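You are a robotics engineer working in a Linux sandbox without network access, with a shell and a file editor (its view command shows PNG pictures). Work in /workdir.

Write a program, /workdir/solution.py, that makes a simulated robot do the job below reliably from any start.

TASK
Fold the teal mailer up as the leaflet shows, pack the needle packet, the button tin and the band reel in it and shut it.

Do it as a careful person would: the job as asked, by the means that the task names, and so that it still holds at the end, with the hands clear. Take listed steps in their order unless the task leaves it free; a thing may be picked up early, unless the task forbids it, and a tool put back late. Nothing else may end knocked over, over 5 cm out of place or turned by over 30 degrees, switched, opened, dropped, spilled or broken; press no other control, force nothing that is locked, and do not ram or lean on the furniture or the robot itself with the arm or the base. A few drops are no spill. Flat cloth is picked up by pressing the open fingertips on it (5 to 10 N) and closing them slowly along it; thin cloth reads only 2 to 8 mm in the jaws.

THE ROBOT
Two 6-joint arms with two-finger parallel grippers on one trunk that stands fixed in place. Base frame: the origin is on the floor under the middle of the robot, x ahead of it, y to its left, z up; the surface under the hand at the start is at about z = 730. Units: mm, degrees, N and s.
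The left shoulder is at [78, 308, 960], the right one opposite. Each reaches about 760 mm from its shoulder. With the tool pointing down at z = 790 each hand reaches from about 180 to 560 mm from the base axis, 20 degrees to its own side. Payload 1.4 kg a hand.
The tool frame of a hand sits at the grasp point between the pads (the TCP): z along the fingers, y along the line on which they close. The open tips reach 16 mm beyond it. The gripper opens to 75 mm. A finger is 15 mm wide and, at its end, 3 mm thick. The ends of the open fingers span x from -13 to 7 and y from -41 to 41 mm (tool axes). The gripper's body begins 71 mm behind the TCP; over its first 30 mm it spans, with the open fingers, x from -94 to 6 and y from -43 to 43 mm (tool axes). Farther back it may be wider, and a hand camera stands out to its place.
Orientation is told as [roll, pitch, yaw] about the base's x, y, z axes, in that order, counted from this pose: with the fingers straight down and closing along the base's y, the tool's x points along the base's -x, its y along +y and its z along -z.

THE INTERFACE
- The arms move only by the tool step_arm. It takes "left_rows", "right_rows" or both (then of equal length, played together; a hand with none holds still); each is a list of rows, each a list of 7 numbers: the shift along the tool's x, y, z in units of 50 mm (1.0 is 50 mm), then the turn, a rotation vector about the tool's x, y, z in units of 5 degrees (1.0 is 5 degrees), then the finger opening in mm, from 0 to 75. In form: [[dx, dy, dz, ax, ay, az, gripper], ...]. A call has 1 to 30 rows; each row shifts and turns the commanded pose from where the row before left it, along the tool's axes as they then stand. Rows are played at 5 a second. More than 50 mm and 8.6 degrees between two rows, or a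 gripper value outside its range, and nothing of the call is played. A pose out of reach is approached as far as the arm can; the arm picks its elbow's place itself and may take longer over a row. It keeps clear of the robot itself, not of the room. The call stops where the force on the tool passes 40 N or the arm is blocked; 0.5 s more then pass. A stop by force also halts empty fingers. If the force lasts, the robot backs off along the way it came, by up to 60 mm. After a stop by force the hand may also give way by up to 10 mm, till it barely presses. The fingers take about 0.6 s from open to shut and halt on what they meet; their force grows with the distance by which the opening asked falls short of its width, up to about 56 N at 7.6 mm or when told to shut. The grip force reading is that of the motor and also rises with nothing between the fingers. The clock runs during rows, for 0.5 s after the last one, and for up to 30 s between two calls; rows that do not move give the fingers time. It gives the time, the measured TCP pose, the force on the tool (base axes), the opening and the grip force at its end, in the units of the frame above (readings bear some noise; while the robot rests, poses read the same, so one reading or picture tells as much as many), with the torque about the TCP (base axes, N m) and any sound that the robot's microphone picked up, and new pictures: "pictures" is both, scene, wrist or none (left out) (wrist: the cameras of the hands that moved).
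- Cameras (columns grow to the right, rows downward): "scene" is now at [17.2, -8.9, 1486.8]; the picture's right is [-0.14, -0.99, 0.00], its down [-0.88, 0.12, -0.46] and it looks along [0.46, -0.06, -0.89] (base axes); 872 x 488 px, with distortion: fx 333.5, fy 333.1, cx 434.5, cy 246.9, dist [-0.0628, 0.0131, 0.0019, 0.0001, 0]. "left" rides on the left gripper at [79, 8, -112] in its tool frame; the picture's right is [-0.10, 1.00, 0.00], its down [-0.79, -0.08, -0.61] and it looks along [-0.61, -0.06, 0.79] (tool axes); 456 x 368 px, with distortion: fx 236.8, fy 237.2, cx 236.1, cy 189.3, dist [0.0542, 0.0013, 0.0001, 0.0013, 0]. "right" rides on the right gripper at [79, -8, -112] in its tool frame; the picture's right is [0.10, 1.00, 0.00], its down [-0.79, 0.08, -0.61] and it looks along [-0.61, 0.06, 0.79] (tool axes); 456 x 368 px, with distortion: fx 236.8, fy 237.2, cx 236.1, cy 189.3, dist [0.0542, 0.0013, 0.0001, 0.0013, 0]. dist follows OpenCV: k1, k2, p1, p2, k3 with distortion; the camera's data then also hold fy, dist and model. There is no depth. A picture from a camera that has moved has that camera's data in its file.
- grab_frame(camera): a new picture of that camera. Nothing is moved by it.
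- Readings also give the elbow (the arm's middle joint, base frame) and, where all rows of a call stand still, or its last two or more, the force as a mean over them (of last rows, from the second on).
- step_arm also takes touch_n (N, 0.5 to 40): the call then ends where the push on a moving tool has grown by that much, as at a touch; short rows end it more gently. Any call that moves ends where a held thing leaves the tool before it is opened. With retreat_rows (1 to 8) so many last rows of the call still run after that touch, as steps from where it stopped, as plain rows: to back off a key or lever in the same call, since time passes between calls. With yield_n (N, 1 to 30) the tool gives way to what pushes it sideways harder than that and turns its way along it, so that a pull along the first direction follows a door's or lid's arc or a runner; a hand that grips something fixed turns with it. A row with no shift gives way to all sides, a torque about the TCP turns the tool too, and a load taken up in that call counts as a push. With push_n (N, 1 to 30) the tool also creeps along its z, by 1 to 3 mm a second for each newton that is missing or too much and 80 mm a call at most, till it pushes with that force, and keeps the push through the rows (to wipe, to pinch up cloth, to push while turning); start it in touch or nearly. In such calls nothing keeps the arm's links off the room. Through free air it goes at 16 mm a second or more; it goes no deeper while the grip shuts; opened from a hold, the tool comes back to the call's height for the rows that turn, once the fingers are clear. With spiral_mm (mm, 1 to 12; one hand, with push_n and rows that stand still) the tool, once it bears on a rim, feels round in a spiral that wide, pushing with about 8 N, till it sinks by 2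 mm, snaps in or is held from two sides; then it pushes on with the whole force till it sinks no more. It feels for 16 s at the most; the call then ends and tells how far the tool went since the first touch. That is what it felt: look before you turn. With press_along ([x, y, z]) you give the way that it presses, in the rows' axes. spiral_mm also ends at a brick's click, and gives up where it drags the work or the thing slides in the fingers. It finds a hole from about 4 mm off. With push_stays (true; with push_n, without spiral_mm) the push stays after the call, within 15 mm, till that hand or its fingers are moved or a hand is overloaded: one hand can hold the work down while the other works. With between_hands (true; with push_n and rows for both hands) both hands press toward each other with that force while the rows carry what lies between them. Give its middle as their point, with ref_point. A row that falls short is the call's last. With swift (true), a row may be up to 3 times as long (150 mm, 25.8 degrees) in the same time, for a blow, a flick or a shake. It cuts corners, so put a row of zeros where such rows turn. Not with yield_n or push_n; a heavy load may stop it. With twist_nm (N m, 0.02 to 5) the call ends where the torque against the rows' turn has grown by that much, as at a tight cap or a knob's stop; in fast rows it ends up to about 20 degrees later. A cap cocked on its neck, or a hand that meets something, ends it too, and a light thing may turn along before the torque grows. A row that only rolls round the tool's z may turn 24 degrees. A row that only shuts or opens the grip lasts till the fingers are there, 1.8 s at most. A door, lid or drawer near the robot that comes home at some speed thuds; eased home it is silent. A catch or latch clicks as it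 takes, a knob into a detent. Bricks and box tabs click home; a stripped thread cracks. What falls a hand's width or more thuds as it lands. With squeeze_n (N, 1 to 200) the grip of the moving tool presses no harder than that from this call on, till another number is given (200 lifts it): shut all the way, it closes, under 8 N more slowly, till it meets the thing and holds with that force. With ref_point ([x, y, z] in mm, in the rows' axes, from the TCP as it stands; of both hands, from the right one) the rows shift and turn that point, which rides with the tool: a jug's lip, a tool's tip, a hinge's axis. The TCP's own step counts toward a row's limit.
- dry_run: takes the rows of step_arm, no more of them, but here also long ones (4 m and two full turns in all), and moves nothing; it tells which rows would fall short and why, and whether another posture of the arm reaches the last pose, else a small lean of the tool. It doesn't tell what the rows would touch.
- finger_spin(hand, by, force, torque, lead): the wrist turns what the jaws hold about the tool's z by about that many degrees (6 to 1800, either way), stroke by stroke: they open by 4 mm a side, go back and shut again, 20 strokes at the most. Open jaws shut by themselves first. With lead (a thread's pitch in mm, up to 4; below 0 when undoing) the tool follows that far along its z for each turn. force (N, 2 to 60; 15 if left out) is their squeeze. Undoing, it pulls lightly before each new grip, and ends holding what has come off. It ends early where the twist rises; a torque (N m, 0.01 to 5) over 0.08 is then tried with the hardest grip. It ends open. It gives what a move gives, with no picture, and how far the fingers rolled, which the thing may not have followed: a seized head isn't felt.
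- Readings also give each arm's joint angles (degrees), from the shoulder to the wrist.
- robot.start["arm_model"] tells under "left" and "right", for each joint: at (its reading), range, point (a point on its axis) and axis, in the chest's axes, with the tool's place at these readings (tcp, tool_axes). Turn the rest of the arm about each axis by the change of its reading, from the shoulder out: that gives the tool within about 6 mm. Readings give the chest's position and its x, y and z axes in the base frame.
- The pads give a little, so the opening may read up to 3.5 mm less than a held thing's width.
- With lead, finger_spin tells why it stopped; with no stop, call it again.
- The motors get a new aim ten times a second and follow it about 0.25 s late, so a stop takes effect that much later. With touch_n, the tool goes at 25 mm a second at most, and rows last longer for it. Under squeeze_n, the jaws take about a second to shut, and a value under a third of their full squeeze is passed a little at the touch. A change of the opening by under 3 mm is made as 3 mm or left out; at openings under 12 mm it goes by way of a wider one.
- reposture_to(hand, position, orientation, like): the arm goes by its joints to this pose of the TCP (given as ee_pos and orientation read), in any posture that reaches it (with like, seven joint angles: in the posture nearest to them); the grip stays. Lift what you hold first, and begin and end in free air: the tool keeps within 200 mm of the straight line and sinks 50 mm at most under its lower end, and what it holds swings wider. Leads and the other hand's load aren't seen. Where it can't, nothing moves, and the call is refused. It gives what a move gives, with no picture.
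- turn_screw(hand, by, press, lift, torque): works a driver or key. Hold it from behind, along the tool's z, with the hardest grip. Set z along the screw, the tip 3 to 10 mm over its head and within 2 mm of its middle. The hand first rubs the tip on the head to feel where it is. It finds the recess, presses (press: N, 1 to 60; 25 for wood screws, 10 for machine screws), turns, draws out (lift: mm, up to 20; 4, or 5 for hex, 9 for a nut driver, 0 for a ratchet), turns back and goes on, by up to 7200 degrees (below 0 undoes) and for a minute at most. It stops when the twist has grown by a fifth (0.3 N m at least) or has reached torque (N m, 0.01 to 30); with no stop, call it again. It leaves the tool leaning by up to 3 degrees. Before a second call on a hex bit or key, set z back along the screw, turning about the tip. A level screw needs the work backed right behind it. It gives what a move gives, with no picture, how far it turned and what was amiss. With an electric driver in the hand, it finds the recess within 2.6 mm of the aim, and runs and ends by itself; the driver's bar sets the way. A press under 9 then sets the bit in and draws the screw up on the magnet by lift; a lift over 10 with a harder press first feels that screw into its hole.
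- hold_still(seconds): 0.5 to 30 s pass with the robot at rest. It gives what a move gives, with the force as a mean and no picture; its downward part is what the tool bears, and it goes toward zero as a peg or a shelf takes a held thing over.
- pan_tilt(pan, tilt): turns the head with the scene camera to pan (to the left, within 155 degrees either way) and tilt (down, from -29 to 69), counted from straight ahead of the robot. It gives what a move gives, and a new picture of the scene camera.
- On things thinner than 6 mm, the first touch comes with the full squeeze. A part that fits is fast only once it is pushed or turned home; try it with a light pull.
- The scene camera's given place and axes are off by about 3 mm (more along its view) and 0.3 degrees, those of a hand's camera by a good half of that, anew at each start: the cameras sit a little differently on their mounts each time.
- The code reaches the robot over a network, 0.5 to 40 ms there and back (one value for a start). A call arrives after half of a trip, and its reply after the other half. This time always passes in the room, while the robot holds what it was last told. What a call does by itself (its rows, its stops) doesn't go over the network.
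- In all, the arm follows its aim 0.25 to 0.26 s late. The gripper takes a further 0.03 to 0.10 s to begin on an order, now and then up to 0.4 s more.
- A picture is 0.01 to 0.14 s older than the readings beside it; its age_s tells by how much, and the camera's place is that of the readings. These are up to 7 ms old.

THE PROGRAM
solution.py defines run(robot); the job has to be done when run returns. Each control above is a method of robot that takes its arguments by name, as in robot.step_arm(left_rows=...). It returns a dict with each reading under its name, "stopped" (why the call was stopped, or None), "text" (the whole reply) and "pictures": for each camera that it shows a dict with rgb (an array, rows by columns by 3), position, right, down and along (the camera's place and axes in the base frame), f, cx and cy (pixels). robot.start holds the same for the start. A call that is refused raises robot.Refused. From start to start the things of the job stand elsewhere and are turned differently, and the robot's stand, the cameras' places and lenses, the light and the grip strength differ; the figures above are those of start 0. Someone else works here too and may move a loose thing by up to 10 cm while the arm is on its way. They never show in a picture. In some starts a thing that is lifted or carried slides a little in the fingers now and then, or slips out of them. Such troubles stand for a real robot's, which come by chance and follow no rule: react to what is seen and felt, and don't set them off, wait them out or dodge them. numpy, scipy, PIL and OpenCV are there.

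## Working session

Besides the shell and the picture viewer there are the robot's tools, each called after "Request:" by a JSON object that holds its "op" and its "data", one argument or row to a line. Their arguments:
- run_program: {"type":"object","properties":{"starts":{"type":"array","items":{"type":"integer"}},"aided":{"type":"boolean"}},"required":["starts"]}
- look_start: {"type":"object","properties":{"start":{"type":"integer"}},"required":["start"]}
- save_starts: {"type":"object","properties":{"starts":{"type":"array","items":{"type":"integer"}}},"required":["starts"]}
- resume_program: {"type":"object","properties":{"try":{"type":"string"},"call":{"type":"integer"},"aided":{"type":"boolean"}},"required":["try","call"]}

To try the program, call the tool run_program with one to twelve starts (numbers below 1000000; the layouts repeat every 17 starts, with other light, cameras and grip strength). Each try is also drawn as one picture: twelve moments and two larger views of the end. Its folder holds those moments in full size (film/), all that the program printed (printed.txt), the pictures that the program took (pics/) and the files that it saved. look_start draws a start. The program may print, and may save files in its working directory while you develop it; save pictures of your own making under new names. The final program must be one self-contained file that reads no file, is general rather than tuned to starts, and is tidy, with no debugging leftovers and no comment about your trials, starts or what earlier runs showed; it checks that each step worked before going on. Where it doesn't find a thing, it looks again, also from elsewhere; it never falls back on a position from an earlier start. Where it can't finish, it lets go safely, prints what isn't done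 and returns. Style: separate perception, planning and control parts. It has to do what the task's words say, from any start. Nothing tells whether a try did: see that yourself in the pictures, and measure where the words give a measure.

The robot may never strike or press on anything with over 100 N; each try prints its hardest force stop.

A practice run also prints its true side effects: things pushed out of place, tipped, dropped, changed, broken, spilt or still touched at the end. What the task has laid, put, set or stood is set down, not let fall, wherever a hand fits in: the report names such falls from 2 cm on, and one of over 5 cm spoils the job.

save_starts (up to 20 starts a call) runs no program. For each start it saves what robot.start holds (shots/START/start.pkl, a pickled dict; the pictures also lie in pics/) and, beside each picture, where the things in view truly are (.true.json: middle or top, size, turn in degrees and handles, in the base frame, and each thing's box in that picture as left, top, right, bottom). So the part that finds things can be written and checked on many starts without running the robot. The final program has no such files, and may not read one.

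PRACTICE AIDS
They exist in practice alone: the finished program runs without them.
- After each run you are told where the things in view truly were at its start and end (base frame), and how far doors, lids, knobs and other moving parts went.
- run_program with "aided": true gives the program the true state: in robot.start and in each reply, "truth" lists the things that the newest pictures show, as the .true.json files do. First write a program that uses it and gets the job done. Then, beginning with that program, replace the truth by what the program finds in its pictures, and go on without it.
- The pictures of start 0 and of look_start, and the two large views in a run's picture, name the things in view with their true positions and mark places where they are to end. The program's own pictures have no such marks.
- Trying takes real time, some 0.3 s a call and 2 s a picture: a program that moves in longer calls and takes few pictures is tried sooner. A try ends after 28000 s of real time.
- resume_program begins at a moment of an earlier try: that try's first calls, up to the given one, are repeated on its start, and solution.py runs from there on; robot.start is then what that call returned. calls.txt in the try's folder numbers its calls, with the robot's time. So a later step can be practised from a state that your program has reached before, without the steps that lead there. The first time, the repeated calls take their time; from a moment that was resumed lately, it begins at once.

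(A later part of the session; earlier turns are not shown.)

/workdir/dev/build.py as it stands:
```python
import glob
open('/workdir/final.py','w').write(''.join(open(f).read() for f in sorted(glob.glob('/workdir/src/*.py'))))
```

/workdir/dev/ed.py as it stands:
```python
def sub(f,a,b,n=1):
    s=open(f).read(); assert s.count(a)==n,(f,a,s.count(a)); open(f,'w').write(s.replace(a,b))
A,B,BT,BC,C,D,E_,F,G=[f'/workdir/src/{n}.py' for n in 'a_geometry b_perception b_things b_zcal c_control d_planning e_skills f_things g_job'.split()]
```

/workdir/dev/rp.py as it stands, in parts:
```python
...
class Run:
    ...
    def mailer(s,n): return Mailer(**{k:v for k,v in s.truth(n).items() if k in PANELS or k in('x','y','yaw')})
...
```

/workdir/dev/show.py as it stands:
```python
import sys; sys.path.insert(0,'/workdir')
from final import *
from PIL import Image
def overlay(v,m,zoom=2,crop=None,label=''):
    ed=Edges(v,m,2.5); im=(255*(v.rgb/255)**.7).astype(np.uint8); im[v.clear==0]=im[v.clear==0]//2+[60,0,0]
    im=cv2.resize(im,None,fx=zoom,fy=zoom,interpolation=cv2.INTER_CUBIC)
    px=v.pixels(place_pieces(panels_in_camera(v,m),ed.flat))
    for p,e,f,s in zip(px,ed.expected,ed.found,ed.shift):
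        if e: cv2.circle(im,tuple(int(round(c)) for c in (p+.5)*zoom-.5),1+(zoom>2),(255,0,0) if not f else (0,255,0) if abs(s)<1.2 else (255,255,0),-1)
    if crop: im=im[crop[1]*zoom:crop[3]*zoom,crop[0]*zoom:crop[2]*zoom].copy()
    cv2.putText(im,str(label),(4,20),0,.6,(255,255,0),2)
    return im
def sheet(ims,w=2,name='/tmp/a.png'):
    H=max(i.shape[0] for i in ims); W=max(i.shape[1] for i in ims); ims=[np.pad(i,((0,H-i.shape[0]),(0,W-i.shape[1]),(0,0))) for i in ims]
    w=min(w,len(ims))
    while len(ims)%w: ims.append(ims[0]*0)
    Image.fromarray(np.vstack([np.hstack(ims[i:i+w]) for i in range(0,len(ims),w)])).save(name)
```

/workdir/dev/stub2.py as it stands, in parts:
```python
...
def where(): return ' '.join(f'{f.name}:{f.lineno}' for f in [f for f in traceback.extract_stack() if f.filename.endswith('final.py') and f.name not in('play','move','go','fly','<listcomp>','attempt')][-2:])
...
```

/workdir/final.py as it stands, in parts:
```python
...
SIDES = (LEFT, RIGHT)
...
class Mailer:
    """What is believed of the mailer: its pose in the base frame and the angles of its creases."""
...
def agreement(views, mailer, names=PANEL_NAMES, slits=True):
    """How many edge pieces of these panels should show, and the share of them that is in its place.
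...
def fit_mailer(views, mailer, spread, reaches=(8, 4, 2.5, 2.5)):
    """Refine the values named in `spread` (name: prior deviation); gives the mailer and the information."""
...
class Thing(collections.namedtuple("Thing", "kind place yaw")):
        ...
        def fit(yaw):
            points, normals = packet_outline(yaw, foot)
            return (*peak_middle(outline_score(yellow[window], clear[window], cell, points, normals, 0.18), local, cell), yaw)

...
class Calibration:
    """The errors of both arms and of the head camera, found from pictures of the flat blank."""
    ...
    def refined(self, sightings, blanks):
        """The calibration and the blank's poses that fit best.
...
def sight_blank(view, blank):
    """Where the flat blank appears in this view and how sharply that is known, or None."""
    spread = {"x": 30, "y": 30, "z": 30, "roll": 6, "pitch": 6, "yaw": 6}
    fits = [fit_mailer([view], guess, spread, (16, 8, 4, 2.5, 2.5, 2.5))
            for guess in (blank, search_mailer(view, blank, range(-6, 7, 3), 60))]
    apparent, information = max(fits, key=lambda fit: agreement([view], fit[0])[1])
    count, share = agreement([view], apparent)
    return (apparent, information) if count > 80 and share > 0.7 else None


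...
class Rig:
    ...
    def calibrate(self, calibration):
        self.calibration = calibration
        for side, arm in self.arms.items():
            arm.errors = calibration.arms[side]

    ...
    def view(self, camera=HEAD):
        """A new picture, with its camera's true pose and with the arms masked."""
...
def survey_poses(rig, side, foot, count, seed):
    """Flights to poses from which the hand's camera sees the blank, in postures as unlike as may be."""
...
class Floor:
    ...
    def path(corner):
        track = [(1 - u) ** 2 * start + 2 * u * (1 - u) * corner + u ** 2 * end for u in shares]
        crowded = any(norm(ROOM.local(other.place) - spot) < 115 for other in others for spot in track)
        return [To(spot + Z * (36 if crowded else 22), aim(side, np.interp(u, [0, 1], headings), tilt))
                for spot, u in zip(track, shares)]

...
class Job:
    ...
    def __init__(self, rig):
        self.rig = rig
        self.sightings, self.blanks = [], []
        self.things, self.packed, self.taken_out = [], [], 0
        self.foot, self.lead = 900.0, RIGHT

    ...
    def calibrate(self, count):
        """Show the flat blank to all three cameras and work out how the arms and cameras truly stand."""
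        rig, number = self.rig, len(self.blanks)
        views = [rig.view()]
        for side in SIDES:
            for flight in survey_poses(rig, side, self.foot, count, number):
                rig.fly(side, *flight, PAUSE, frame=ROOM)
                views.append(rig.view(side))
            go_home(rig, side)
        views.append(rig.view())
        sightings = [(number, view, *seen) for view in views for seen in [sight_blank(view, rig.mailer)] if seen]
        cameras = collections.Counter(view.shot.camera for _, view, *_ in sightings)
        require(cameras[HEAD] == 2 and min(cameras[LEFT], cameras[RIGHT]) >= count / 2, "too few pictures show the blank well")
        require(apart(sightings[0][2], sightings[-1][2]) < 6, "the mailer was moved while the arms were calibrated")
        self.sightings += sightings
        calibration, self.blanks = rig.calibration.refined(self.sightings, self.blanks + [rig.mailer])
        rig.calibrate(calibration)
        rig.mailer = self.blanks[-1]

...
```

```bash
cd /workdir; sed -n 330,600p src/e_skills.py; cat src/f_things.py
```

```text
    def way(angle, force=0.0):
        folds = {**rig.mailer.folds, name: angle}
        tip, inside = (on(folds, name, side * 127, end * np.interp(angle, [60, 143], [86, 77]), out) for out in (5, 4))
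        axes = aim(side, *[np.interp(angle, [-10, 45, 90, 143], column) for column in zip(*EAR_AIMS[wall])])
        return To(tip, axes, 0, (inside - tip) * force)

    start = rig.mailer[name] - 15
    entry = way(start)
    rig.fly(side, To(at(side, 190, entry.tip[1], 80), way(45).axes, 0))
    rig.go(side, To(entry.tip + at(side, 35, 0, 0)), entry)
    for index, angle in enumerate(np.linspace(start, until, 1 + int((until - start) / 21))[1:]):
        rig.go(side, way(angle - 10, 1.5), way(angle, 1.5), trim=0.6 if index else None)
    rig.wait(8)
    level = way(until).tip[2]
    rig.go(side, *[way(angle)._replace(tip=np.r_[way(angle).tip[:2], level]) for angle in (125, 105, 85, 70)],
           To(way(70).tip + at(side, 40, 0, 0)), To(way(70).tip + at(side, 80, -10, 35)))
    expect(rig, {name: 85})


def flap_axes(side, roll):
    return aim(side, 0, np.interp(roll, [0, 30, 90, 150], [10, 12, 28, 35]), 0,
               np.interp(roll, [0, 45, 90, 130, 180, 210], [50, 52, 42, 25, 8, 0]))


def flap_way(side, roll):
    """The inner finger on a side flap that is rolled up this far; the other finger stays outside the wall."""
    folds = flap_folds(side, *np.clip(roll - np.array([0, 90, 180]), 0, 90))
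    x, out = np.interp(roll, [35, 83, 190, 240], [205, 178, 178, 200]), np.interp(roll, [20, 60, 90], [10, 4, 3])
    tip, inside = (on(folds, part(side, "inner"), side * x, -5, out - deeper) for deeper in (0, 1))
    return To(tip, flap_axes(side, roll), np.clip(100 - side * tip[0], 0, 75) * (roll > 100),
              (inside - tip) * np.interp(roll, [30, 85, 110, 180, 190, 240], [0.5, 1.5, 5, 6, 7, 3]))


def get_under_flap(rig, side):
    """The holding hand tips the mailer so that this hand can go under the flat side flap; tells whether it has."""
    tip, axes = rig.tip(-side, goal=True)
    pivot = at(-side, 93, 0, 0)

    def tipped(share):
        turn = rot(Y * -side * 12 * share)
        return To(pivot + turn @ (tip - pivot) + Z * 12 * share, turn @ axes, force=NO_FORCE)

    rig.fly(side, To(at(side, 235, -5, 80), flap_axes(side, 0), 0))
    rig.go(side, To(at(side, 255, -5, 45)))
    rig.go(-side, *map(tipped, (0, 0.25, 0.5, 0.75, 1)))
    rig.go(side, To(at(side, 245, -5, 20)), To(at(side, 203, -5, 16)))
    rig.move({-side: [tipped(0.66), tipped(0.33), tipped(0), To(force=-Z * 10)],
              side: [To(at(side, 202, -5, 26)), To(at(side, 200, -5, 36)), To(flap_way(side, 25).tip)]})
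    look(rig, "back", angles(part(side, "outer"), 0, 42))
    return rig.mailer[part(side, "outer")] > 8


def catch_flap(rig, side):
    """Straddle a side flap that was rolled and has sprung back, and stand its outer wall up."""
    name = part(side, "outer")

    def way(angle, force):
        tip, inside = (on({name: angle}, name, side * 133, -5, out) for out in (3, 2))
        return To(tip, aim(side, 0, np.interp(angle, [45, 90], [12, 28]), 0, np.interp(angle, [45, 90], [55, 35])),
                  75, (inside - tip) * force)

    entry = way(max(25, rig.mailer[name] - 15), 0)
    rig.fly(side, entry._replace(tip=entry.tip + at(side, 60, 0, 20)), finger=-side)
    rig.go(side, To(entry.tip + at(side, 30, 0, 0)), entry, way(60, 2), way(75, 3), way(90, 4),
           To(axes=flap_axes(side, 230), opening=50), finger=-side)


def roll_flap(rig, side):
    """Raise a side flap, roll it over the ears and latch it."""
    outer, top = rig.mailer[part(side, "outer")], rig.mailer[part(side, "top")]
    stretches = [(83, 90), (105, 120, 135), (150, 165, 180), (190, 200), (210, 220), (230, 240)]
    if outer > 80:
        rig.fly(side, To(at(side, 110, -45, 110), flap_axes(side, 270), 36))
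        rig.go(side, To(at(side, 89.5, -35, 95)), To(at(side, 89.5, -12, 40)))
        stretches = []
    elif top > 30:
        catch_flap(rig, side)
        stretches = stretches[-1:]
    else:
        if outer > 25:
            entry = flap_way(side, outer - 12)
            rig.fly(side, To(entry.tip + at(side, 70, 0, 0), entry.axes, 0))
            rig.go(side, entry)
        elif not get_under_flap(rig, side):
            return rig.go(side, To(at(side, 255, -5, 60)))
        rig.go(side, *[flap_way(side, roll) for roll in (45, 55, 65, 75)], finger=side)
    for stretch in stretches:
        rig.go(side, *[flap_way(side, roll) for roll in stretch], finger=side, trim=0.5)
    latch_flap(rig, side)


def latch_flap(rig, side):
    """Squeeze the double wall and push it down till both its tabs click into the base."""
    def way(opening, height, force=0):
        return To(at(side, 94.5 - opening / 2, -5, height), flap_axes(side, 270), opening, -Z * force)

    clicks = rig.clicks
    rig.go(side, way(36, 16, 3), way(36, 15), step=8.0)
    closing = [way(opening, 15 + 0.8 * (36 - opening)) for opening in range(33, 11, -3)]
    for _ in range(4):
        rig.go(side, *closing, way(9, 38), PAUSE, PAUSE, PAUSE)
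        rig.go(side, way(9, 22, 8), PAUSE, step=4.0)
        rig.go(side, way(9, rig.tip(side)[0][2]))
        if rig.clicks >= clicks + 2:
            expect(rig, flap_folds(side, *LATCHED))
            break
        closing = [way(15, 20), way(15, 30)]
    rig.go(side, To(opening=36), PAUSE, To(at(side, 89.5, -35, 95)))


def tuck_grip(rig, side, angle):
    folds = {**rig.mailer.folds, "tuck": angle}
    return To(on(folds, "tuck", side * 50, 248), rot(X * (angle + rig.mailer["lid"])) @ aim(side, 90, 68))


def hold_tuck(rig, side, force):
    """Pinch the side edge of the tuck flap and press down."""
    def before():
        tip, axes = tuck_grip(rig, side, rig.mailer["tuck"])[:2]
        return To(tip - axes[:, 2] * 70, axes, 50)

    approach(rig, side, before, "lid", "tuck")
    rig.go(side, tuck_grip(rig, side, rig.mailer["tuck"]))
    shut_on_card(rig, side)
    rig.go(side, To(force=-Z * force))
    return -rig.tip(side, goal=True)[1][:, 2] * 75


def fold_tuck(rig, side, until):
    """Turn the tuck flap over in a pinch as far as the wrist goes, then press it on with the upper finger."""
    def way(angle, force):
        tip, inside = (on({**rig.mailer.folds, "tuck": angle}, "tuck", side * 52, 262, out) for out in (3, 2))
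        return To(tip, opening=40, force=(inside - tip) * force)

    hold_tuck(rig, side, 0)
    rig.go(side, *[tuck_grip(rig, side, angle) for angle in np.linspace(rig.mailer["tuck"], 66, 5)[1:]])
    upper = -lower_finger(tuck_grip(rig, side, 66).axes)
    rig.go(side, way(68, 3), PAUSE, PAUSE, finger=upper)
    for angle in (82, 96, until):
        rig.go(side, way(angle - 7, 4), way(angle, 4), finger=upper, trim=0.6)
    rig.wait(8)
    tip, axes = way(45, 0).tip, rig.tip(side, goal=True)[1]
    rig.go(side, way(85, 0), way(65, 0), way(45, 0), To(tip - axes[:, 2] * 80), finger=upper)
    expect(rig, {"tuck": 62})


WING_AIMS = [(95, 57, 120), (78, 57, 120), (62, 58, 120), (60, 60, 120), (60, 63, 120)]


def fold_wing(rig, side, until):
    """Push a wing of the lid so far in that it springs back to square, with the force that it proves to take."""
    name = part(side, "wing")

    def way(angle, force=0.0):
        tip, inside = (on({**rig.mailer.folds, name: angle}, name, side * 121, 166, out) for out in (5, 4))
        axes = aim(side, *[np.interp(angle, [-10, 45, 90, 125, 155], column) for column in zip(*WING_AIMS)])
        return To(tip, rot(X * rig.mailer["lid"]) @ axes, 0, (inside - tip) * force)

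    angle, force = rig.mailer[name] - 5, 2.0
    entry = way(angle - 15)
    rig.fly(side, entry._replace(tip=entry.tip + at(side, 55, 0, 10)))
    rig.go(side, entry)
    arc = {a: way(a).tip for a in np.arange(-40, 180, 0.5)}
    for _ in range(16):
        ahead = min(angle + 22, until)
        rig.go(side, way((angle + ahead) / 2, force), way(ahead, force))
        tip = rig.tip(side)[0]
        angle = min(arc, key=lambda a: norm(arc[a] - tip))
        force = np.clip(rig.push(side) @ way(angle, 1).force, 0, 8)
        if angle > until - 2:
            break
    rig.wait(8)
    rig.go(side, *map(way, (130, 110, 90, 70)), To(way(70).tip + at(side, 60, 0, 10)))
    expect(rig, {name: 90})


def astride(rig, side, lid, tuck, reaches, tilt, lift=0.0):
    """The fingers astride the lid's front corner, their ends this far along the tuck flap and along the lid."""
    folds = {**rig.mailer.folds, "lid": lid, "tuck": tuck}
    near, far = on(folds, "tuck", 0, TUCK_CREASE + reaches[0], 1.5), on(folds, "lid", 0, TUCK_CREASE - reaches[1], 1.5)
    _, y, z = far - near
    turn = rot(X * np.degrees(np.arctan2(z, y)))
    tip = (near + far) / 2 + turn @ Z * (7 * np.sin(np.radians(tilt)) + lift)
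    return To(tip, turn @ aim(side, 90, tilt), norm(far - near), NO_FORCE)


def crease_lid(rig, side, until):
    """Press the lid down by its corner, with the tuck flap outside, till its crease gives."""
    def way(lid, lift=0.0):
        push = [0, -np.interp(lid, [0, 25, 80], [0.5, 1.4, 2]), -np.interp(lid, [0, 30, 50, 80], [5, 3.5, 1.5, 0.3])]
        return astride(rig, side, lid, rig.mailer["tuck"], (18, 12), np.interp(lid, [0, 40], [72, 55]), lift)._replace(
            force=rot(X * lid) @ push * (not lift))

    start = rig.mailer["lid"]
    approach(rig, side, lambda: way(start, 36))
    rig.go(side, way(start, 10), way(start, 1), way(start), step=15.0)
    for lid in np.linspace(start, until, 2 + int((until - start) / 18))[1:]:
        rig.go(side, way(lid - 6), way(lid), trim=0.4)
    rig.wait(8)
    rig.go(side, way(until - 15, 1), way(until - 30, 5), way(until - 35, 45))
    expect(rig, {"lid": 0.6 * until})


def rear_finger(side):
    return int(np.sign(aim(side, 90, 30)[1, 1]))


def on_lid(rig, side, lid, turn, opening, force):
    """The rear finger on the lid."""
    return To(on({**rig.mailer.folds, "lid": lid}, "lid", 0, TUCK_CREASE - 34, 5), rot(X * turn) @ aim(side, 90, 30),
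              opening, -Z * force)


def tuck_in(rig, side):
    """Push the tuck flap in with one finger and lead the lid down with the other, which then stays on it.

    The other hand backs the box meanwhile.
    """
    rear, lid, tuck = rear_finger(side), rig.mailer["lid"], rig.mailer["tuck"]

    def way(lid, fold, slack, lift=0.0):
        reach = np.interp(lid, [54, 67], [41, 36])
        tip, axes, opening, _ = astride(rig, side, lid, fold, (reach, 34), 30, lift)
        push = (rot(X * (lid + fold)) @ -Y * np.interp(fold, [tuck, 118], [0, 145 / reach])
                + rot(X * lid) @ -Y * np.interp(lid, [45, 67], [0.8, 2]) * (slack < 1))
        return To(tip - axes[:, 1] * rear * (opening / 2 + 1), axes, min(75, opening + slack), push)

    rig.fly(-side, To(at(-side, 150, 30, 90), aim(-side, 90, 50, 70), 0), To(at(-side, 125, 72, 55), aim(-side, 101, 48, 100)))
    approach(rig, side, lambda: way(lid, tuck, 10, 60), finger=-rear)
    rig.move({side: [way(lid, tuck, 10, 10)], -side: [To(at(-side, 5, 72, 48)), To(at(-side, 5, 61, 52))]}, {side: -rear})
    low = max(lid, 45)
    for station in ((lid, tuck, 10), (low + 1, 85, 8), (low + 2, 103, 4), (max(low, 48), 120, 1), (53, 122, 0), (61, 120, 0),
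                    (67, 114, 0)):
        rig.move({side: [way(*station), PAUSE], -side: [To(force=-Y * way(*station).force[1])]}, {side: -rear}, trim=0.6)
    rig.move({side: [on_lid(rig, side, 69, 12, rig.arms[side].opening, 2.5), on_lid(rig, side, 72, 0, 55, 3)],
              -side: [To(force=NO_FORCE)]}, {side: rear})
    rig.go(-side, To(at(-side, 5, 75, 50)), To(at(-side, 135, 80, 55)))
    rig.fly(-side, To(at(-side, 180, 40, 100), aim(-side, 90, 50, 70)))
    stand_by(rig, -side)
    expect(rig, {"lid": 72, "tuck": 90})
    look(rig, lid_angles(58, 80), cameras=(HEAD, -side))


def shut_lid(rig, side):
    """Lead the tuck flap in behind the front wall, and if it is seen there, press the lid home."""
    rear = rear_finger(side)
    if rig.mailer["tuck"] < 84:
        tuck_in(rig, side)
    else:
        above = on_lid(rig, side, rig.mailer["lid"], -8, 60, 0)
        approach(rig, side, lambda: above._replace(tip=above.tip + Z * 70), finger=rear)
    if rig.mailer["tuck"] >= 84:
        rig.go(side, on_lid(rig, side, 81, -8, 60, 4), on_lid(rig, side, 90, -12, 60, 10), PAUSE, finger=rear)
        rig.wait(8)
        expect(rig, {"lid": 90, "tuck": 90})
    lift_off(rig, side, 110)


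def seek(rig, kind, near, reach, cameras):
    """The thing of this kind that lies nearest to a place, within reach of it, or None."""
    for camera in cameras:
        view, grid = rig.view(camera), grid_around(near, reach + 60, 2.0 if camera == HEAD else 1.25)
        found = find_discs(view, grid) if kind == "disc" else [find_packet(view, grid)]
        found = [thing for thing in found if thing and norm(thing.place[:2] - near[:2]) < reach]
        if found:
            return min(found, key=lambda thing: norm(thing.place - near))
    return None


def pick_up(rig, thing, side, heading, tilt):
    """Take a thing off the table and lift it a little; gives the thing as it lay."""
    spot, axes = ROOM.local(thing.place), aim(side, heading, tilt)
    rig.fly(side, *route(rig, side, To(spot + Z * HOVER, axes, 75)), frame=ROOM)
    rig.go(side, To(spot + Z * 55), PAUSE, frame=ROOM)
    seen = seek(rig, thing.kind, thing.place, 25, (side, HEAD))
    require(seen, f"the {thing.kind} is no longer where it was")
    if thing.kind == "packet":
        turn = wrap(seen.yaw - thing.yaw, 180)
        require(abs(turn) < 15, "the packet has been turned")
        axes = rot(Z * turn) @ axes
    spot = ROOM.local(seen.place)
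    rig.go(side, To(spot + Z * 30, axes), To(spot + Z * grip_height(axes)), PAUSE, frame=ROOM, step=12.0)
    rig.arms[side].loaded = True
    rig.go(side, To(opening=0), frame=ROOM, squeeze_n=25)
    rig.go(side, To(spot + Z * 22), frame=ROOM, step=10.0)
    check_grip(rig, side, thing)
    return seen


def check_grip(rig, side, thing):
    require(abs(rig.arms[side].gap - thing.width + 1.5) < 5.5, f"the {thing.kind} is not in the hand")


def carry(rig, side, thing, place, headings, tilt, others):
    """Carry the thing, upright and low over the table, to a place; the hand turns between two headings."""
    first, *path = plan_carry(rig, side, (thing.place, place), headings, tilt, others)
    rig.go(side, To(first.tip), frame=ROOM)
    rig.fly(side, *path, frame=ROOM)
    check_grip(rig, side, thing)


def set_down(rig, side):
    """Lower what the hand holds onto the table under it, and let go."""
    tip, axes = rig.tip(side, goal=True, frame=ROOM)
    spot = tip * [1, 1, 0]
    rig.go(side, To(spot + Z * 20), To(spot + Z * 12), To(spot + Z * (grip_height(axes) - 1)), PAUSE, frame=ROOM, step=12.0)
    rig.arms[side].loaded = False
    rig.go(side, To(opening=75), PAUSE, PAUSE, To(spot + Z * 40), To(spot + Z * HOVER), frame=ROOM, squeeze_n=200)


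def gate(side):
    """The place beside the box from which a hand goes in over the side wall."""
    return at(side, 190, -25, 0)


def put_back(rig, side):
    """Set what the hand holds down on the table, beside the box if it is over that."""
    tip, _ = rig.tip(side, goal=True)
    if rig.mailer["front"] > 45 and abs(tip[0]) < 170 and abs(tip[1]) < 110:
        rig.go(side, To(np.r_[tip[:2], 90]), To(gate(side) + Z * 90))
    set_down(rig, side)


def park(rig, thing, others, floor):
    """Take a thing to a place out of the way; gives it as it lies then, or None."""
    grasp = plan_grasp(rig, thing, others)
    parking = grasp and plan_parking(rig, grasp[0], thing, grasp[2], others, floor)
    if not parking:
        return None
    (side, heading, tilt), (place, new_heading) = grasp, parking
    carry(rig, side, pick_up(rig, thing, side, heading, tilt), place, (heading, new_heading), tilt, others)
    set_down(rig, side)
    return Thing(thing.kind, place, side * new_heading)


def pull_nearer(rig, thing, others):
    """Put the half-open fingers down behind a thing and rake it in."""
    plan = plan_pull(rig, thing, others)
    require(plan, f"the {thing.kind} is out of reach")
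    side, axes, places = plan
    start, end = ROOM.local(places) + Z * (grip_height(axes) + 2)
    rig.fly(side, *route(rig, side, To(start + Z * 70, axes, 30)), frame=ROOM)
    rig.go(side, To(start + Z * 25), To(start), PAUSE, To(end), To(end + (start - end) * 0.1), To(end + Z * 70),
           frame=ROOM, step=12.0)


FLOOR = 2 * HALF_CARD


def on_floor(axes, lean, x, y):
    """Where the fingers end when a thing held with these axes, leant forward, meets the box's floor."""
    return np.array([x, y, FLOOR + grip_height(axes) + DISC_RADIUS * np.sin(np.radians(lean)) - 1])


def pack(rig, thing, others, plan):
    """Set a thing into its place in the row on the box's floor.

    With a disc the hand leans forward, away from the upright lid, and sets its front edge down first.
    """
    side, heading, tilt, slot = plan
    final, lean, y = (0, 0, 2) if thing.kind == "packet" else (90, 14, 13)
    axes = aim(side, final, tilt)
    seen = pick_up(rig, thing, side, heading, tilt)
    carry(rig, side, seen, rig.mailer.world(gate(side)), (heading, final + side * wrap(rig.mailer.yaw + 90)), tilt, others)
    require(look(rig) < 45, "the mailer has been moved")
    entry, end = (on_floor(axes, lean, slot * x, y) for x in (SLOT_PITCH + 6, SLOT_PITCH))
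    above = entry + Z * 78 - Y * 12
    rig.go(side, To(gate(side) + Z * above[2], rot(X * lean) @ axes), To(above), PAUSE)
    check_grip(rig, side, thing)
    rig.go(side, To(above + (entry - above) * 0.4), PAUSE, trim=0.8)
    check_grip(rig, side, thing)
    rig.go(side, To(entry + Z * 4), To(end + Z * 3), PAUSE, step=10.0, trim=0)
    rig.go(side, To(end), PAUSE, step=4.0)
    check_grip(rig, side, thing)
    rig.arms[side].loaded = False
    rig.go(side, To(opening=thing.width + 7), PAUSE, PAUSE, To(end + Z * 18), To(above), To(gate(side) + Z * 125),
           squeeze_n=200, step=15.0)


def take_out(rig, thing):
    """Lift a thing, which is given in the mailer's frame, out of the box and set it down beside it."""
    x, y, _ = thing.place
    side = RIGHT if x > 0 or thing.kind == "packet" else LEFT
    heading, lean = (wrap(thing.yaw - 90, 180), 0) if thing.kind == "packet" else (90, 10)
    axes = aim(side, heading, PACKING_TILT[thing.kind])
    start, rise = on_floor(axes, lean, x, y), rot(X * lean) @ Z * 80
    rig.fly(side, To(gate(side) + Z * 110, rot(X * lean) @ axes, thing.width + 9))
    rig.go(side, To(start + rise), To(start + rise * 0.6), PAUSE)
    rig.go(side, To(start - Z), PAUSE, step=10.0, trim=0.8)
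    rig.arms[side].loaded = True
    rig.go(side, To(opening=0), squeeze_n=25, trim=0)
    rig.go(side, To(start * [0.9, 0.5, 1] + Y * 4 + rise), step=10.0)
    check_grip(rig, side, thing)
    put_back(rig, side)
```

```bash
cd /workdir/dev; python3 - <<'E'
from ed import *
sub(BC,'''    apparent, information = max(fits, key=lambda fit: agreement([view], fit[0])[1])
    count, share = agreement([view], apparent)
    return (apparent, information) if count > 80 and share > 0.7 else None''','''    apparent, information = max(fits, key=lambda fit: agreement([view], fit[0], slits=False)[1])
    count, share = agreement([view], apparent, slits=False)
    return (apparent, information) if count > 60 and share > 0.74 else None''')
sub(G,'''        self.sightings, self.blanks = [], []
''','''        self.sightings, self.blanks, self.surveys = [], [], 0
''')
sub(G,'''        views = [rig.view()]
        for side in SIDES:
            for flight in survey_poses(rig, side, self.foot, count, number):
''','''        views, seed, self.surveys = [rig.view()], self.surveys, self.surveys + 1
        for side in SIDES:
            for flight in survey_poses(rig, side, self.foot, count, seed):
''')
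E
cd ..; python3 dev/build.py; cat > dev/cmpteal.py <<'E'
"""old against new teal map: recalibrate offline, then fit at every look from the truth"""
import sys; sys.path.insert(0,'/workdir/dev')
from rp import *
import final as F
new=F.teal_map
def old(rgb):
    smooth=cv2.GaussianBlur(rgb,(0,0),.5); red,cyan=smooth[...,0],smooth[...,1:].mean(2); chroma=cyan-red
    purity=((chroma/(cyan+red+10)-.06)/.3).clip(0,1); nearby=cv2.dilate(chroma*(purity>.7),np.ones((5,5),np.uint8))
    return np.maximum(purity**2,np.where(nearby>15,chroma/np.maximum(nearby,15),0).clip(0,1))
for name in sys.argv[1:]:
    r=Run(name)
    for label,fn in(('old',old),('new',new)):
        F.teal_map=fn; cal=Calibration(r.rig.calibration.chains); S=[];blanks=[]
        for stage in('survey','place_blank'):
            r.rig.calibrate(cal); es=[e for e in r.log if e['call']=='grab_frame' and stage in e['where'] and 'calibrate' in e['where']]
            if not es: continue
            b=Mailer(**es[-1]['mailer'])
            for e in es:
                v=r.view(e['n']); s=sight_blank(v,b)
                if s: S.append((len(blanks),v,*s))
            cal,blanks=cal.refined(S,blanks+[b])
        r.rig.calibrate(cal); P=[];A=[];sh=[]
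        for e in r.log:
            if e['call']=='grab_frame' and 'inspect' in e['where'] and 'scene' in e['r']['pictures']:
                vs=[r.view(e['n']+k) for k in range(3)]; t=r.mailer(e['n']+2)
                names=['back','front','left front ear','right front ear','left back ear','right back ear'] if t['left outer']<40 else ['back','lid','tuck','left wing','right wing']
                m=fit_mailer(vs,t,{'x':8,'y':8,'yaw':4},(6,3))[0]
                m=fit_mailer(vs,m,{'x':8,'y':8,'yaw':4,**dict.fromkeys(names,4)},(4,2.5,2.5))[0]
                P.append([m['x']-t['x'],m['y']-t['y'],m.yaw-t.yaw]); A+=[m[n]-t[n] for n in names]; sh.append(agreement(vs,m)[1])
        print(name,label,len(S),'pose',np.median(P,0),np.std(P,0),f'angles med {np.median(np.abs(A)):.2f} 90% {np.percentile(np.abs(A),90):.2f} share {np.mean(sh):.3f}','head',cal.values[36:39],flush=True)
E
python3 dev/cmpteal.py 087_start242 087_start244 087_start246 087_start248 085_start231 & python3 dev/cmpteal.py 087_start250 087_start251 087_start254 085_start226 085_start227; wait
```

```text
087_start250 old 28 pose [ 1.9 -2.6 -0.2] [0.6 0.4 0.3] angles med 0.82 90% 3.09 share 0.784 head [-0.8 -0.2  5.4]
087_start242 old 30 pose [ 1.9 -0.  -0.3] [0.5 0.2 0.4] angles med 0.82 90% 2.27 share 0.796 head [0.9 0.  0.3]
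087_start250 new 28 pose [ 2.1 -2.1 -0.1] [0.5 0.4 0.2] angles med 0.69 90% 2.58 share 0.807 head [-0.8 -0.9  1.4]
087_start242 new 30 pose [ 1.9 -0.2 -0.2] [0.4 0.3 0.3] angles med 0.64 90% 2.92 share 0.833 head [0.7 0.4 3.9]
087_start251 old 32 pose [1.7 0.1 0. ] [2.  1.5 0.3] angles med 0.74 90% 2.77 share 0.785 head [2.4 0.5 3.2]
087_start244 old 32 pose [ 2.4 -0.8 -0.1] [0.7 0.6 0.4] angles med 1.24 90% 3.47 share 0.754 head [-0.4 -1.8  3.1]
087_start244 new 31 pose [ 1.5 -0.6 -0.1] [0.6 0.5 0.4] angles med 1.12 90% 2.62 share 0.819 head [-0.2 -1.6  4.5]
087_start251 new 32 pose [ 1.7  0.5 -0.1] [2.2 1.7 0.4] angles med 0.72 90% 2.76 share 0.809 head [2.4 0.6 4.2]
087_start246 old 29 pose [ 1.5  0.9 -0.1] [0.8 0.3 0.3] angles med 0.98 90% 2.85 share 0.780 head [ 2.3 -0.1  5.8]
087_start254 old 32 pose [ 0.3 -0.1 -0.4] [1.9 0.6 0.2] angles med 0.76 90% 3.26 share 0.764 head [-0.4 -2.2  1. ]
087_start246 new 30 pose [ 1.2  1.  -0.2] [0.7 0.4 0.3] angles med 0.99 90% 2.77 share 0.788 head [2.9 0.  6.7]
087_start254 new 32 pose [ 0.5 -0.2 -0.4] [1.8 0.5 0.2] angles med 0.71 90% 2.99 share 0.820 head [-0.4 -2.3  1. ]
085_start226 old 29 pose [ 0.5  1.  -0.4] [0.5 0.2 0.1] angles med 0.57 90% 3.34 share 0.840 head [ 1.7 -0.5  2.6]
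087_start248 old 32 pose [-0.9  0.7  0.1] [0.9 0.4 0.4] angles med 0.81 90% 2.20 share 0.771 head [ 2.5 -4.4  1. ]
085_start226 new 30 pose [ 0.4  1.  -0.3] [0.6 0.2 0.1] angles med 0.85 90% 2.65 share 0.875 head [ 1.5 -0.1  4.7]
087_start248 new 32 pose [-1.3  0.7  0.2] [0.6 0.6 0.4] angles med 0.60 90% 1.98 share 0.814 head [ 1.8 -4.6  5.2]
085_start227 old 32 pose [ 1.1 -0.3  0.3] [0.5 0.2 0.3] angles med 0.28 90% 0.88 share 0.900 head [-0.3  1.2  8.5]
085_start231 old 50 pose [ 0.2  0.6 -0. ] [0.5 0.3 0. ] angles med 0.47 90% 1.79 share 0.794 head [ 1.6 -1.6  1.5]
085_start227 new 32 pose [ 1.6 -0.5  0.4] [0.7 0.2 0.3] angles med 0.23 90% 0.58 share 0.920 head [-0.7  1.1  5.2]
085_start231 new 50 pose [-0.5 -0.   0.1] [0.5 0.1 0. ] angles med 0.47 90% 1.93 share 0.821 head [ 0.9 -2.4  6.1]
```

```bash
cd /workdir; sed -n 1,60p dev/discs.py; timeout 500 python3 dev/discs.py eval 2>&1 | tail -8; timeout 200 python3 dev/stub2.py 0 14 8 3 2>&1 | tail -5; cp final.py solution.py
```

```text
"""disc/packet finder against the truth over all logged head pictures with the hands at home: discs.py build | eval"""
import sys,pickle,glob,os; sys.path.insert(0,'/workdir/dev')
from rp import *
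import final as F
from multiprocessing import Pool
grid=np.meshgrid(np.arange(150.0,760,2),np.arange(-620.0,520,2),indexing='ij')
def build(name):
    out=[]
    try:
        r=Run(name)
        for e in r.log:
            w=e['where'].split()[-1] if e['where'] else ''
            if e['call']=='grab_frame' and w.startswith(('find_things','seek')):
                t=harness.truth(e['r']); t={k:t[k] for k in('needle packet','button tin','band reel') if k in t}
                if t: v=r.view(e['n']); v.shot=None; v.rgb=v.rgb.round().astype(np.uint8); v.teal=(v.teal*255).astype(np.uint8); out.append((name,e['n'],w,next(iter(e['r']['pictures'])),v,t))
    except Exception as x: print(name,'skipped',repr(x)[:60])
    pickle.dump(out,open(f'/workdir/cache/{name}.pkl','wb'))
def ev(c):
    name,n,w,cam,v,t=c; g=grid; v.rgb=v.rgb.astype(np.float32); v.teal=v.teal.astype(np.float32)/255
    if w.startswith('seek'):
        near=min(t.values(),key=lambda x:norm(x[0]-v.position))[0]; g=grid_around(near,85,1.25)
    d=F.find_discs(v,g); res=[]
    for k in('button tin','band reel'):
        if k in t and g[0].min()+30<t[k][0][0]<g[0].max()-30 and g[1].min()+30<t[k][0][1]<g[1].max()-30:
            u,w_=v.project(t[k][0]+Z*8).round().astype(int)
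            if not(0<=u<v.size[0] and 0<=w_<v.size[1] and v.clear[w_,u]): continue
            res.append((k,min([norm(x.place[:2]-t[k][0][:2]) for x in d],default=99),t[k][0][:2]))
    fp=[x.place[:2] for x in d if all(norm(x.place[:2]-p[0][:2])>12 for k,p in t.items() if k[0]=='b')]
    return name,n,w[:4]+cam[0],res,fp
def evf(f): return [ev(c) for c in pickle.load(open(f,'rb'))]
if __name__=='__main__':
    if sys.argv[1]=='build':
        names=[f.split('/')[-2] for f in sorted(glob.glob('/workdir/runs/0[6-9]*/log.pkl'))]
        [build(n) for n in names if not os.path.exists(f'/workdir/cache/{n}.pkl')]
    else:
        R=[x for o in Pool(2).map(evf,sorted(glob.glob('/workdir/cache/*.pkl')),1) for x in o]
        for kind in sorted({r[2] for r in R}):
            e=np.array([x[1] for r in R if r[2]==kind for x in r[3]]); ok=e<10
            if ok.any(): print(kind,len(e),'missed',(~ok).sum(),'err mean %.2f max %.1f'%(e[ok].mean(),e[ok].max()),'false',sum(len(r[4]) for r in R if r[2]==kind))
        print('missed',[(r[0][:3]+r[0][9:],r[1],r[2],x[0][-3:],*x[2].round().astype(int).tolist()) for r in R for x in r[3] if x[1]>10][:40])
        print('false',[(r[0][:3]+r[0][9:],r[1],r[2],*x.round().astype(int).tolist()) for r in R for x in r[4]][:30])
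findl 24 missed 6 err mean 2.38 max 3.5 false 0
findr 13 missed 3 err mean 2.51 max 3.6 false 0
finds 597 missed 2 err mean 2.79 max 7.7 false 4
seekl 62 missed 0 err mean 2.36 max 6.9 false 0
seekr 52 missed 1 err mean 2.56 max 4.1 false 0
seeks 7 missed 0 err mean 2.58 max 4.1 false 0
missed [('0672', 96, 'findr', 'tin', 313, 319), ('0683', 476, 'findl', 'eel', 313, -317), ('0683', 507, 'findl', 'eel', 313, -317), ('0689', 618, 'findl', 'eel', 295, -276), ('0689', 630, 'findr', 'tin', 316, 316), ('0689', 649, 'findl', 'eel', 295, -276), ('0689', 661, 'findr', 'tin', 316, 316), ('077131', 441, 'seekr', 'eel', 476, -446), ('077149', 400, 'finds', 'tin', 556, 316), ('077149', 424, 'finds', 'tin', 556, 316), ('079205', 112, 'findl', 'tin', 541, 354), ('079205', 112, 'findl', 'eel', 315, -317)]
false [('079218', 447, 'finds', 376, -2), ('083204', 458, 'finds', 373, -2), ('086227', 577, 'finds', 401, -3), ('087254', 491, 'finds', 404, -1)]
take_by_tuck:1579 approach:1421 l:left wing=4@10/22s3
<lambda>:2276 fold_ear:1719 l:leaflet=-17@6/7s8 r:leaflet=-17@6/7s8
<lambda>:2276 fold_ear:1721 l:leaflet=-10@0/2s8 r:leaflet=-10@0/2s8
fold_till:2266 fold_tuck:1849 r:joint=2@1/2s8
fold_till:2266 fold_tuck:1852 r:joint=4@0/9s8
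```

Request:
{"op": "run_program", "data": {
  "starts": [309,312,313,314,315,316,317,318,319,320,321,322]
}}

```text
start 309: the program ran to its end; ended at 1134 s after 602 calls; force stops 0; side effects: none; picture: runs/092_start309/film.png
truly, at the start (base frame, mm): teal mailer middle [383.0, 81.0, 731.0], turned -59.0 degrees; needle packet middle [554.0, -309.0, 738.0], turned -90.0 degrees; teal mailer inside top [387.0, 83.0, 733.0], turned -59.0 degrees; button tin middle [416.0, 369.0, 738.0], turned 20.0 degrees; band reel middle [426.0, -190.0, 738.0], turned 31.0 degrees; teal mailer left outer wall middle [320.0, 189.0, 731.0], turned to -0.0 degrees (shut 90.0, open 0.0); teal mailer left back ear middle [398.0, 222.0, 731.0], turned to 0.0 degrees (shut 90.0, open 0.0); teal mailer left wall top middle [302.0, 218.0, 731.0], turned to 0.0 degrees (shut 90.0, open 0.0); teal mailer left inner wall middle [284.0, 248.0, 731.0], turned to 0.0 degrees (shut 90.0, open 0.0); teal mailer left front ear middle [253.0, 136.0, 731.0], turned to -0.0 degrees (shut 90.0, open 0.0); teal mailer back wall middle [457.0, 125.0, 731.0], turned to -0.0 degrees (shut 90.0, open 0.0); teal mailer front wall middle [310.0, 38.0, 731.0], turned to 0.0 degrees (shut 90.0, open 0.0); teal mailer left lid wing middle [476.0, 258.0, 731.0], turned to 0.0 degrees (shut 90.0, open 0.0); teal mailer lid middle [529.0, 168.0, 731.0], turned to -0.0 degrees (shut 90.0, open 0.0); teal mailer right back ear middle [514.0, 26.0, 731.0], turned to 0.0 degrees (shut 90.0, open 0.0); teal mailer right outer wall middle [447.0, -26.0, 731.0], turned to -0.0 degrees (shut 90.0, open 0.0)
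truly, at the end (base frame, mm): frame riser middle [315.0, 566.0, 737.0], turned 90.0 degrees; wing nut middle [385.0, 566.0, 739.0], turned 16.0 degrees; frame riser middle [315.0, 624.0, 737.0], turned 90.0 degrees; wing nut middle [385.0, 624.0, 739.0], turned 4.0 degrees; teal mailer left wall top middle [379.0, 92.0, 795.0], turned to 81.6 degrees (shut 90.0, open 0.0); teal mailer right wall top middle [381.0, -88.0, 795.0], turned to 83.6 degrees (shut 90.0, open 0.0); frame riser middle [315.0, 682.0, 737.0], turned 90.0 degrees; wing nut middle [385.0, 682.0, 739.0], turned -8.0 degrees; heddle block middle [475.0, 665.0, 751.0], turned -84.0 degrees; teal mailer left outer wall middle [379.0, 96.0, 763.0], turned to 89.6 degrees (shut 90.0, open 0.0); teal mailer right outer wall middle [381.0, -91.0, 763.0], turned to 89.6 degrees (shut 90.0, open 0.0); teal mailer left inner wall middle [379.0, 89.0, 765.0], turned to 97.7 degrees (shut 90.0, open 0.0); teal mailer right inner wall middle [381.0, -84.0, 764.0], turned to 95.7 degrees (shut 90.0, open 0.0); wound shuttle middle [560.0, 655.0, 739.0], turned -93.0 degrees; heddle block middle [475.0, 730.0, 751.0], turned -96.0 degrees; teal mailer lid middle [380.0, 2.0, 792.0], turned to 91.3 degrees (shut 90.0, open 0.0)
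truly, parts that move: teal mailer left outer wall turns from 90 (shut) to 0 (open) degrees: -0 at the start, -2.1 to 90.4 on the way, 89.6 at the end; teal mailer left back ear turns from 90 (shut) to 0 (open) degrees: 0 at the start, -25.6 to 144.9 on the way, 89.5 at the end; teal mailer left wall top turns from 90 (shut) to 0 (open) degrees: 0 at the start, -0.8 to 98.2 on the way, 81.6 at the end; teal mailer left inner wall turns from 90 (shut) to 0 (open) degrees: 0 at the start, 0 to 109.1 on the way, 97.7 at the end; teal mailer left front ear turns from 90 (shut) to 0 (open) degrees: -0 at the start, -28.9 to 146.3 on the way, 89.5 at the end; teal mailer back wall turns from 90 (shut) to 0 (open) degrees: -0 at the start, -0 to 147.7 on the way, 91.2 at the end; teal mailer front wall turns from 90 (shut) to 0 (open) degrees: 0 at the start, 0 to 149.6 on the way, 89.2 at the end; teal mailer left lid wing turns from 90 (shut) to 0 (open) degrees: 0 at the start, 0 to 153.5 on the way, 91 at the end
The mailer is folded, packed and shut.

start 312: the program ran to its end; ended at 1216 s after 654 calls; force stops 0; side effects: none; picture: runs/092_start312/film.png
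truly, at the start (base frame, mm): teal mailer middle [444.0, -151.0, 731.0], turned -117.0 degrees; needle packet middle [560.0, -476.0, 738.0], turned -171.0 degrees; teal mailer inside top [447.0, -153.0, 733.0], turned -117.0 degrees; button tin middle [403.0, 163.0, 738.0], turned 164.0 degrees; band reel middle [397.0, -455.0, 738.0], turned -138.0 degrees; teal mailer right inner wall middle [356.0, -324.0, 731.0], turned to 0.0 degrees (shut 90.0, open 0.0); teal mailer right wall top middle [371.0, -293.0, 731.0], turned to 0.0 degrees (shut 90.0, open 0.0); teal mailer right outer wall middle [387.0, -262.0, 731.0], turned to -0.0 degrees (shut 90.0, open 0.0); teal mailer front wall middle [368.0, -112.0, 731.0], turned to 0.0 degrees (shut 90.0, open 0.0); teal mailer right front ear middle [317.0, -214.0, 731.0], turned to -0.0 degrees (shut 90.0, open 0.0); teal mailer left front ear middle [420.0, -11.0, 731.0], turned to -0.0 degrees (shut 90.0, open 0.0); teal mailer right back ear middle [467.0, -290.0, 731.0], turned to 0.0 degrees (shut 90.0, open 0.0); teal mailer left outer wall middle [500.0, -39.0, 731.0], turned to -0.0 degrees (shut 90.0, open 0.0); teal mailer left wall top middle [516.0, -8.0, 731.0], turned to 0.0 degrees (shut 90.0, open 0.0); teal mailer right lid wing middle [547.0, -321.0, 731.0], turned to 0.0 degrees (shut 90.0, open 0.0); teal mailer left inner wall middle [532.0, 22.0, 731.0], turned to 0.0 degrees (shut 90.0, open 0.0)
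truly, at the end (base frame, mm): frame riser middle [365.0, 416.0, 737.0], turned 90.0 degrees; frame riser middle [365.0, 474.0, 737.0], turned 90.0 degrees; wing nut middle [435.0, 416.0, 739.0], turned 16.0 degrees; wing nut middle [435.0, 474.0, 739.0], turned 4.0 degrees; frame riser middle [365.0, 532.0, 737.0], turned 90.0 degrees; wing nut middle [435.0, 532.0, 739.0], turned -8.0 degrees; heddle block middle [525.0, 515.0, 751.0], turned -84.0 degrees; heddle block middle [525.0, 580.0, 751.0], turned -96.0 degrees; teal mailer left wall top middle [375.0, 91.0, 795.0], turned to 80.3 degrees (shut 90.0, open 0.0); teal mailer right wall top middle [369.0, -89.0, 795.0], turned to 80.4 degrees (shut 90.0, open 0.0); teal mailer left outer wall middle [375.0, 94.0, 763.0], turned to 89.6 degrees (shut 90.0, open 0.0); teal mailer right outer wall middle [369.0, -93.0, 763.0], turned to 89.6 degrees (shut 90.0, open 0.0); wound shuttle middle [610.0, 505.0, 739.0], turned -93.0 degrees; teal mailer left inner wall middle [374.0, 87.0, 765.0], turned to 98.9 degrees (shut 90.0, open 0.0); teal mailer right inner wall middle [369.0, -85.0, 765.0], turned to 98.8 degrees (shut 90.0, open 0.0); teal mailer lid middle [372.0, 1.0, 792.0], turned to 91.3 degrees (shut 90.0, open 0.0)
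truly, parts that move: teal mailer right inner wall turns from 90 (shut) to 0 (open) degrees: 0 at the start, 0 to 109.9 on the way, 98.8 at the end; teal mailer right wall top turns from 90 (shut) to 0 (open) degrees: 0 at the start, -0.8 to 98.6 on the way, 80.4 at the end; teal mailer right outer wall turns from 90 (shut) to 0 (open) degrees: -0 at the start, -2.8 to 90.4 on the way, 89.6 at the end; teal mailer front wall turns from 90 (shut) to 0 (open) degrees: 0 at the start, -0.6 to 152.7 on the way, 89.2 at the end; teal mailer right front ear turns from 90 (shut) to 0 (open) degrees: -0 at the start, -40.8 to 148.3 on the way, 89.5 at the end; teal mailer left front ear turns from 90 (shut) to 0 (open) degrees: -0 at the start, -40.8 to 147.4 on the way, 89.5 at the end; teal mailer right back ear turns from 90 (shut) to 0 (open) degrees: 0 at the start, -25.4 to 143.5 on the way, 89.5 at the end; teal mailer left outer wall turns from 90 (shut) to 0 (open) degrees: -0 at the start, -0.4 to 90.4 on the way, 89.6 at the end
The mailer is folded, packed and shut.

start 313: the program ran to its end; ended at 1143 s after 609 calls; force stops 0; side effects: none; picture: runs/092_start313/film.png
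truly, at the start (base frame, mm): teal mailer middle [401.0, -153.0, 731.0], turned -123.0 degrees; needle packet middle [411.0, -442.0, 738.0], turned -73.0 degrees; teal mailer inside top [404.0, -155.0, 733.0], turned -123.0 degrees; button tin middle [241.0, 167.0, 738.0], turned -178.0 degrees; band reel middle [273.0, -414.0, 738.0], turned -67.0 degrees; teal mailer front wall middle [329.0, -106.0, 731.0], turned to 0.0 degrees (shut 90.0, open 0.0); teal mailer left front ear middle [393.0, -12.0, 731.0], turned to -0.0 degrees (shut 90.0, open 0.0); teal mailer right inner wall middle [294.0, -315.0, 731.0], turned to 0.0 degrees (shut 90.0, open 0.0); teal mailer right wall top middle [313.0, -286.0, 731.0], turned to 0.0 degrees (shut 90.0, open 0.0); teal mailer right front ear middle [268.0, -202.0, 731.0], turned to -0.0 degrees (shut 90.0, open 0.0); teal mailer right outer wall middle [332.0, -257.0, 731.0], turned to -0.0 degrees (shut 90.0, open 0.0); teal mailer right back ear middle [408.0, -294.0, 731.0], turned to 0.0 degrees (shut 90.0, open 0.0); teal mailer left outer wall middle [469.0, -49.0, 731.0], turned to -0.0 degrees (shut 90.0, open 0.0); teal mailer right lid wing middle [484.0, -334.0, 731.0], turned to 0.0 degrees (shut 90.0, open 0.0); teal mailer left wall top middle [489.0, -19.0, 731.0], turned to 0.0 degrees (shut 90.0, open 0.0); teal mailer left inner wall middle [507.0, 9.0, 731.0], turned to 0.0 degrees (shut 90.0, open 0.0)
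truly, at the end (base frame, mm): wing nut middle [335.0, 466.0, 739.0], turned 16.0 degrees; frame riser middle [265.0, 466.0, 737.0], turned 90.0 degrees; wing nut middle [335.0, 524.0, 739.0], turned 4.0 degrees; frame riser middle [265.0, 524.0, 737.0], turned 90.0 degrees; heddle block middle [425.0, 565.0, 751.0], turned -84.0 degrees; wing nut middle [335.0, 582.0, 739.0], turned -8.0 degrees; frame riser middle [265.0, 582.0, 737.0], turned 90.0 degrees; wound shuttle middle [510.0, 555.0, 739.0], turned -93.0 degrees; heddle block middle [425.0, 630.0, 751.0], turned -96.0 degrees; teal mailer left wall top middle [385.0, 92.0, 795.0], turned to 81.1 degrees (shut 90.0, open 0.0); teal mailer right wall top middle [381.0, -89.0, 795.0], turned to 80.5 degrees (shut 90.0, open 0.0); teal mailer left outer wall middle [385.0, 95.0, 763.0], turned to 89.6 degrees (shut 90.0, open 0.0); teal mailer right outer wall middle [381.0, -92.0, 763.0], turned to 89.6 degrees (shut 90.0, open 0.0); teal mailer left inner wall middle [385.0, 88.0, 765.0], turned to 98.2 degrees (shut 90.0, open 0.0); teal mailer right inner wall middle [381.0, -85.0, 765.0], turned to 98.8 degrees (shut 90.0, open 0.0); teal mailer lid middle [383.0, 2.0, 792.0], turned to 91.3 degrees (shut 90.0, open 0.0)
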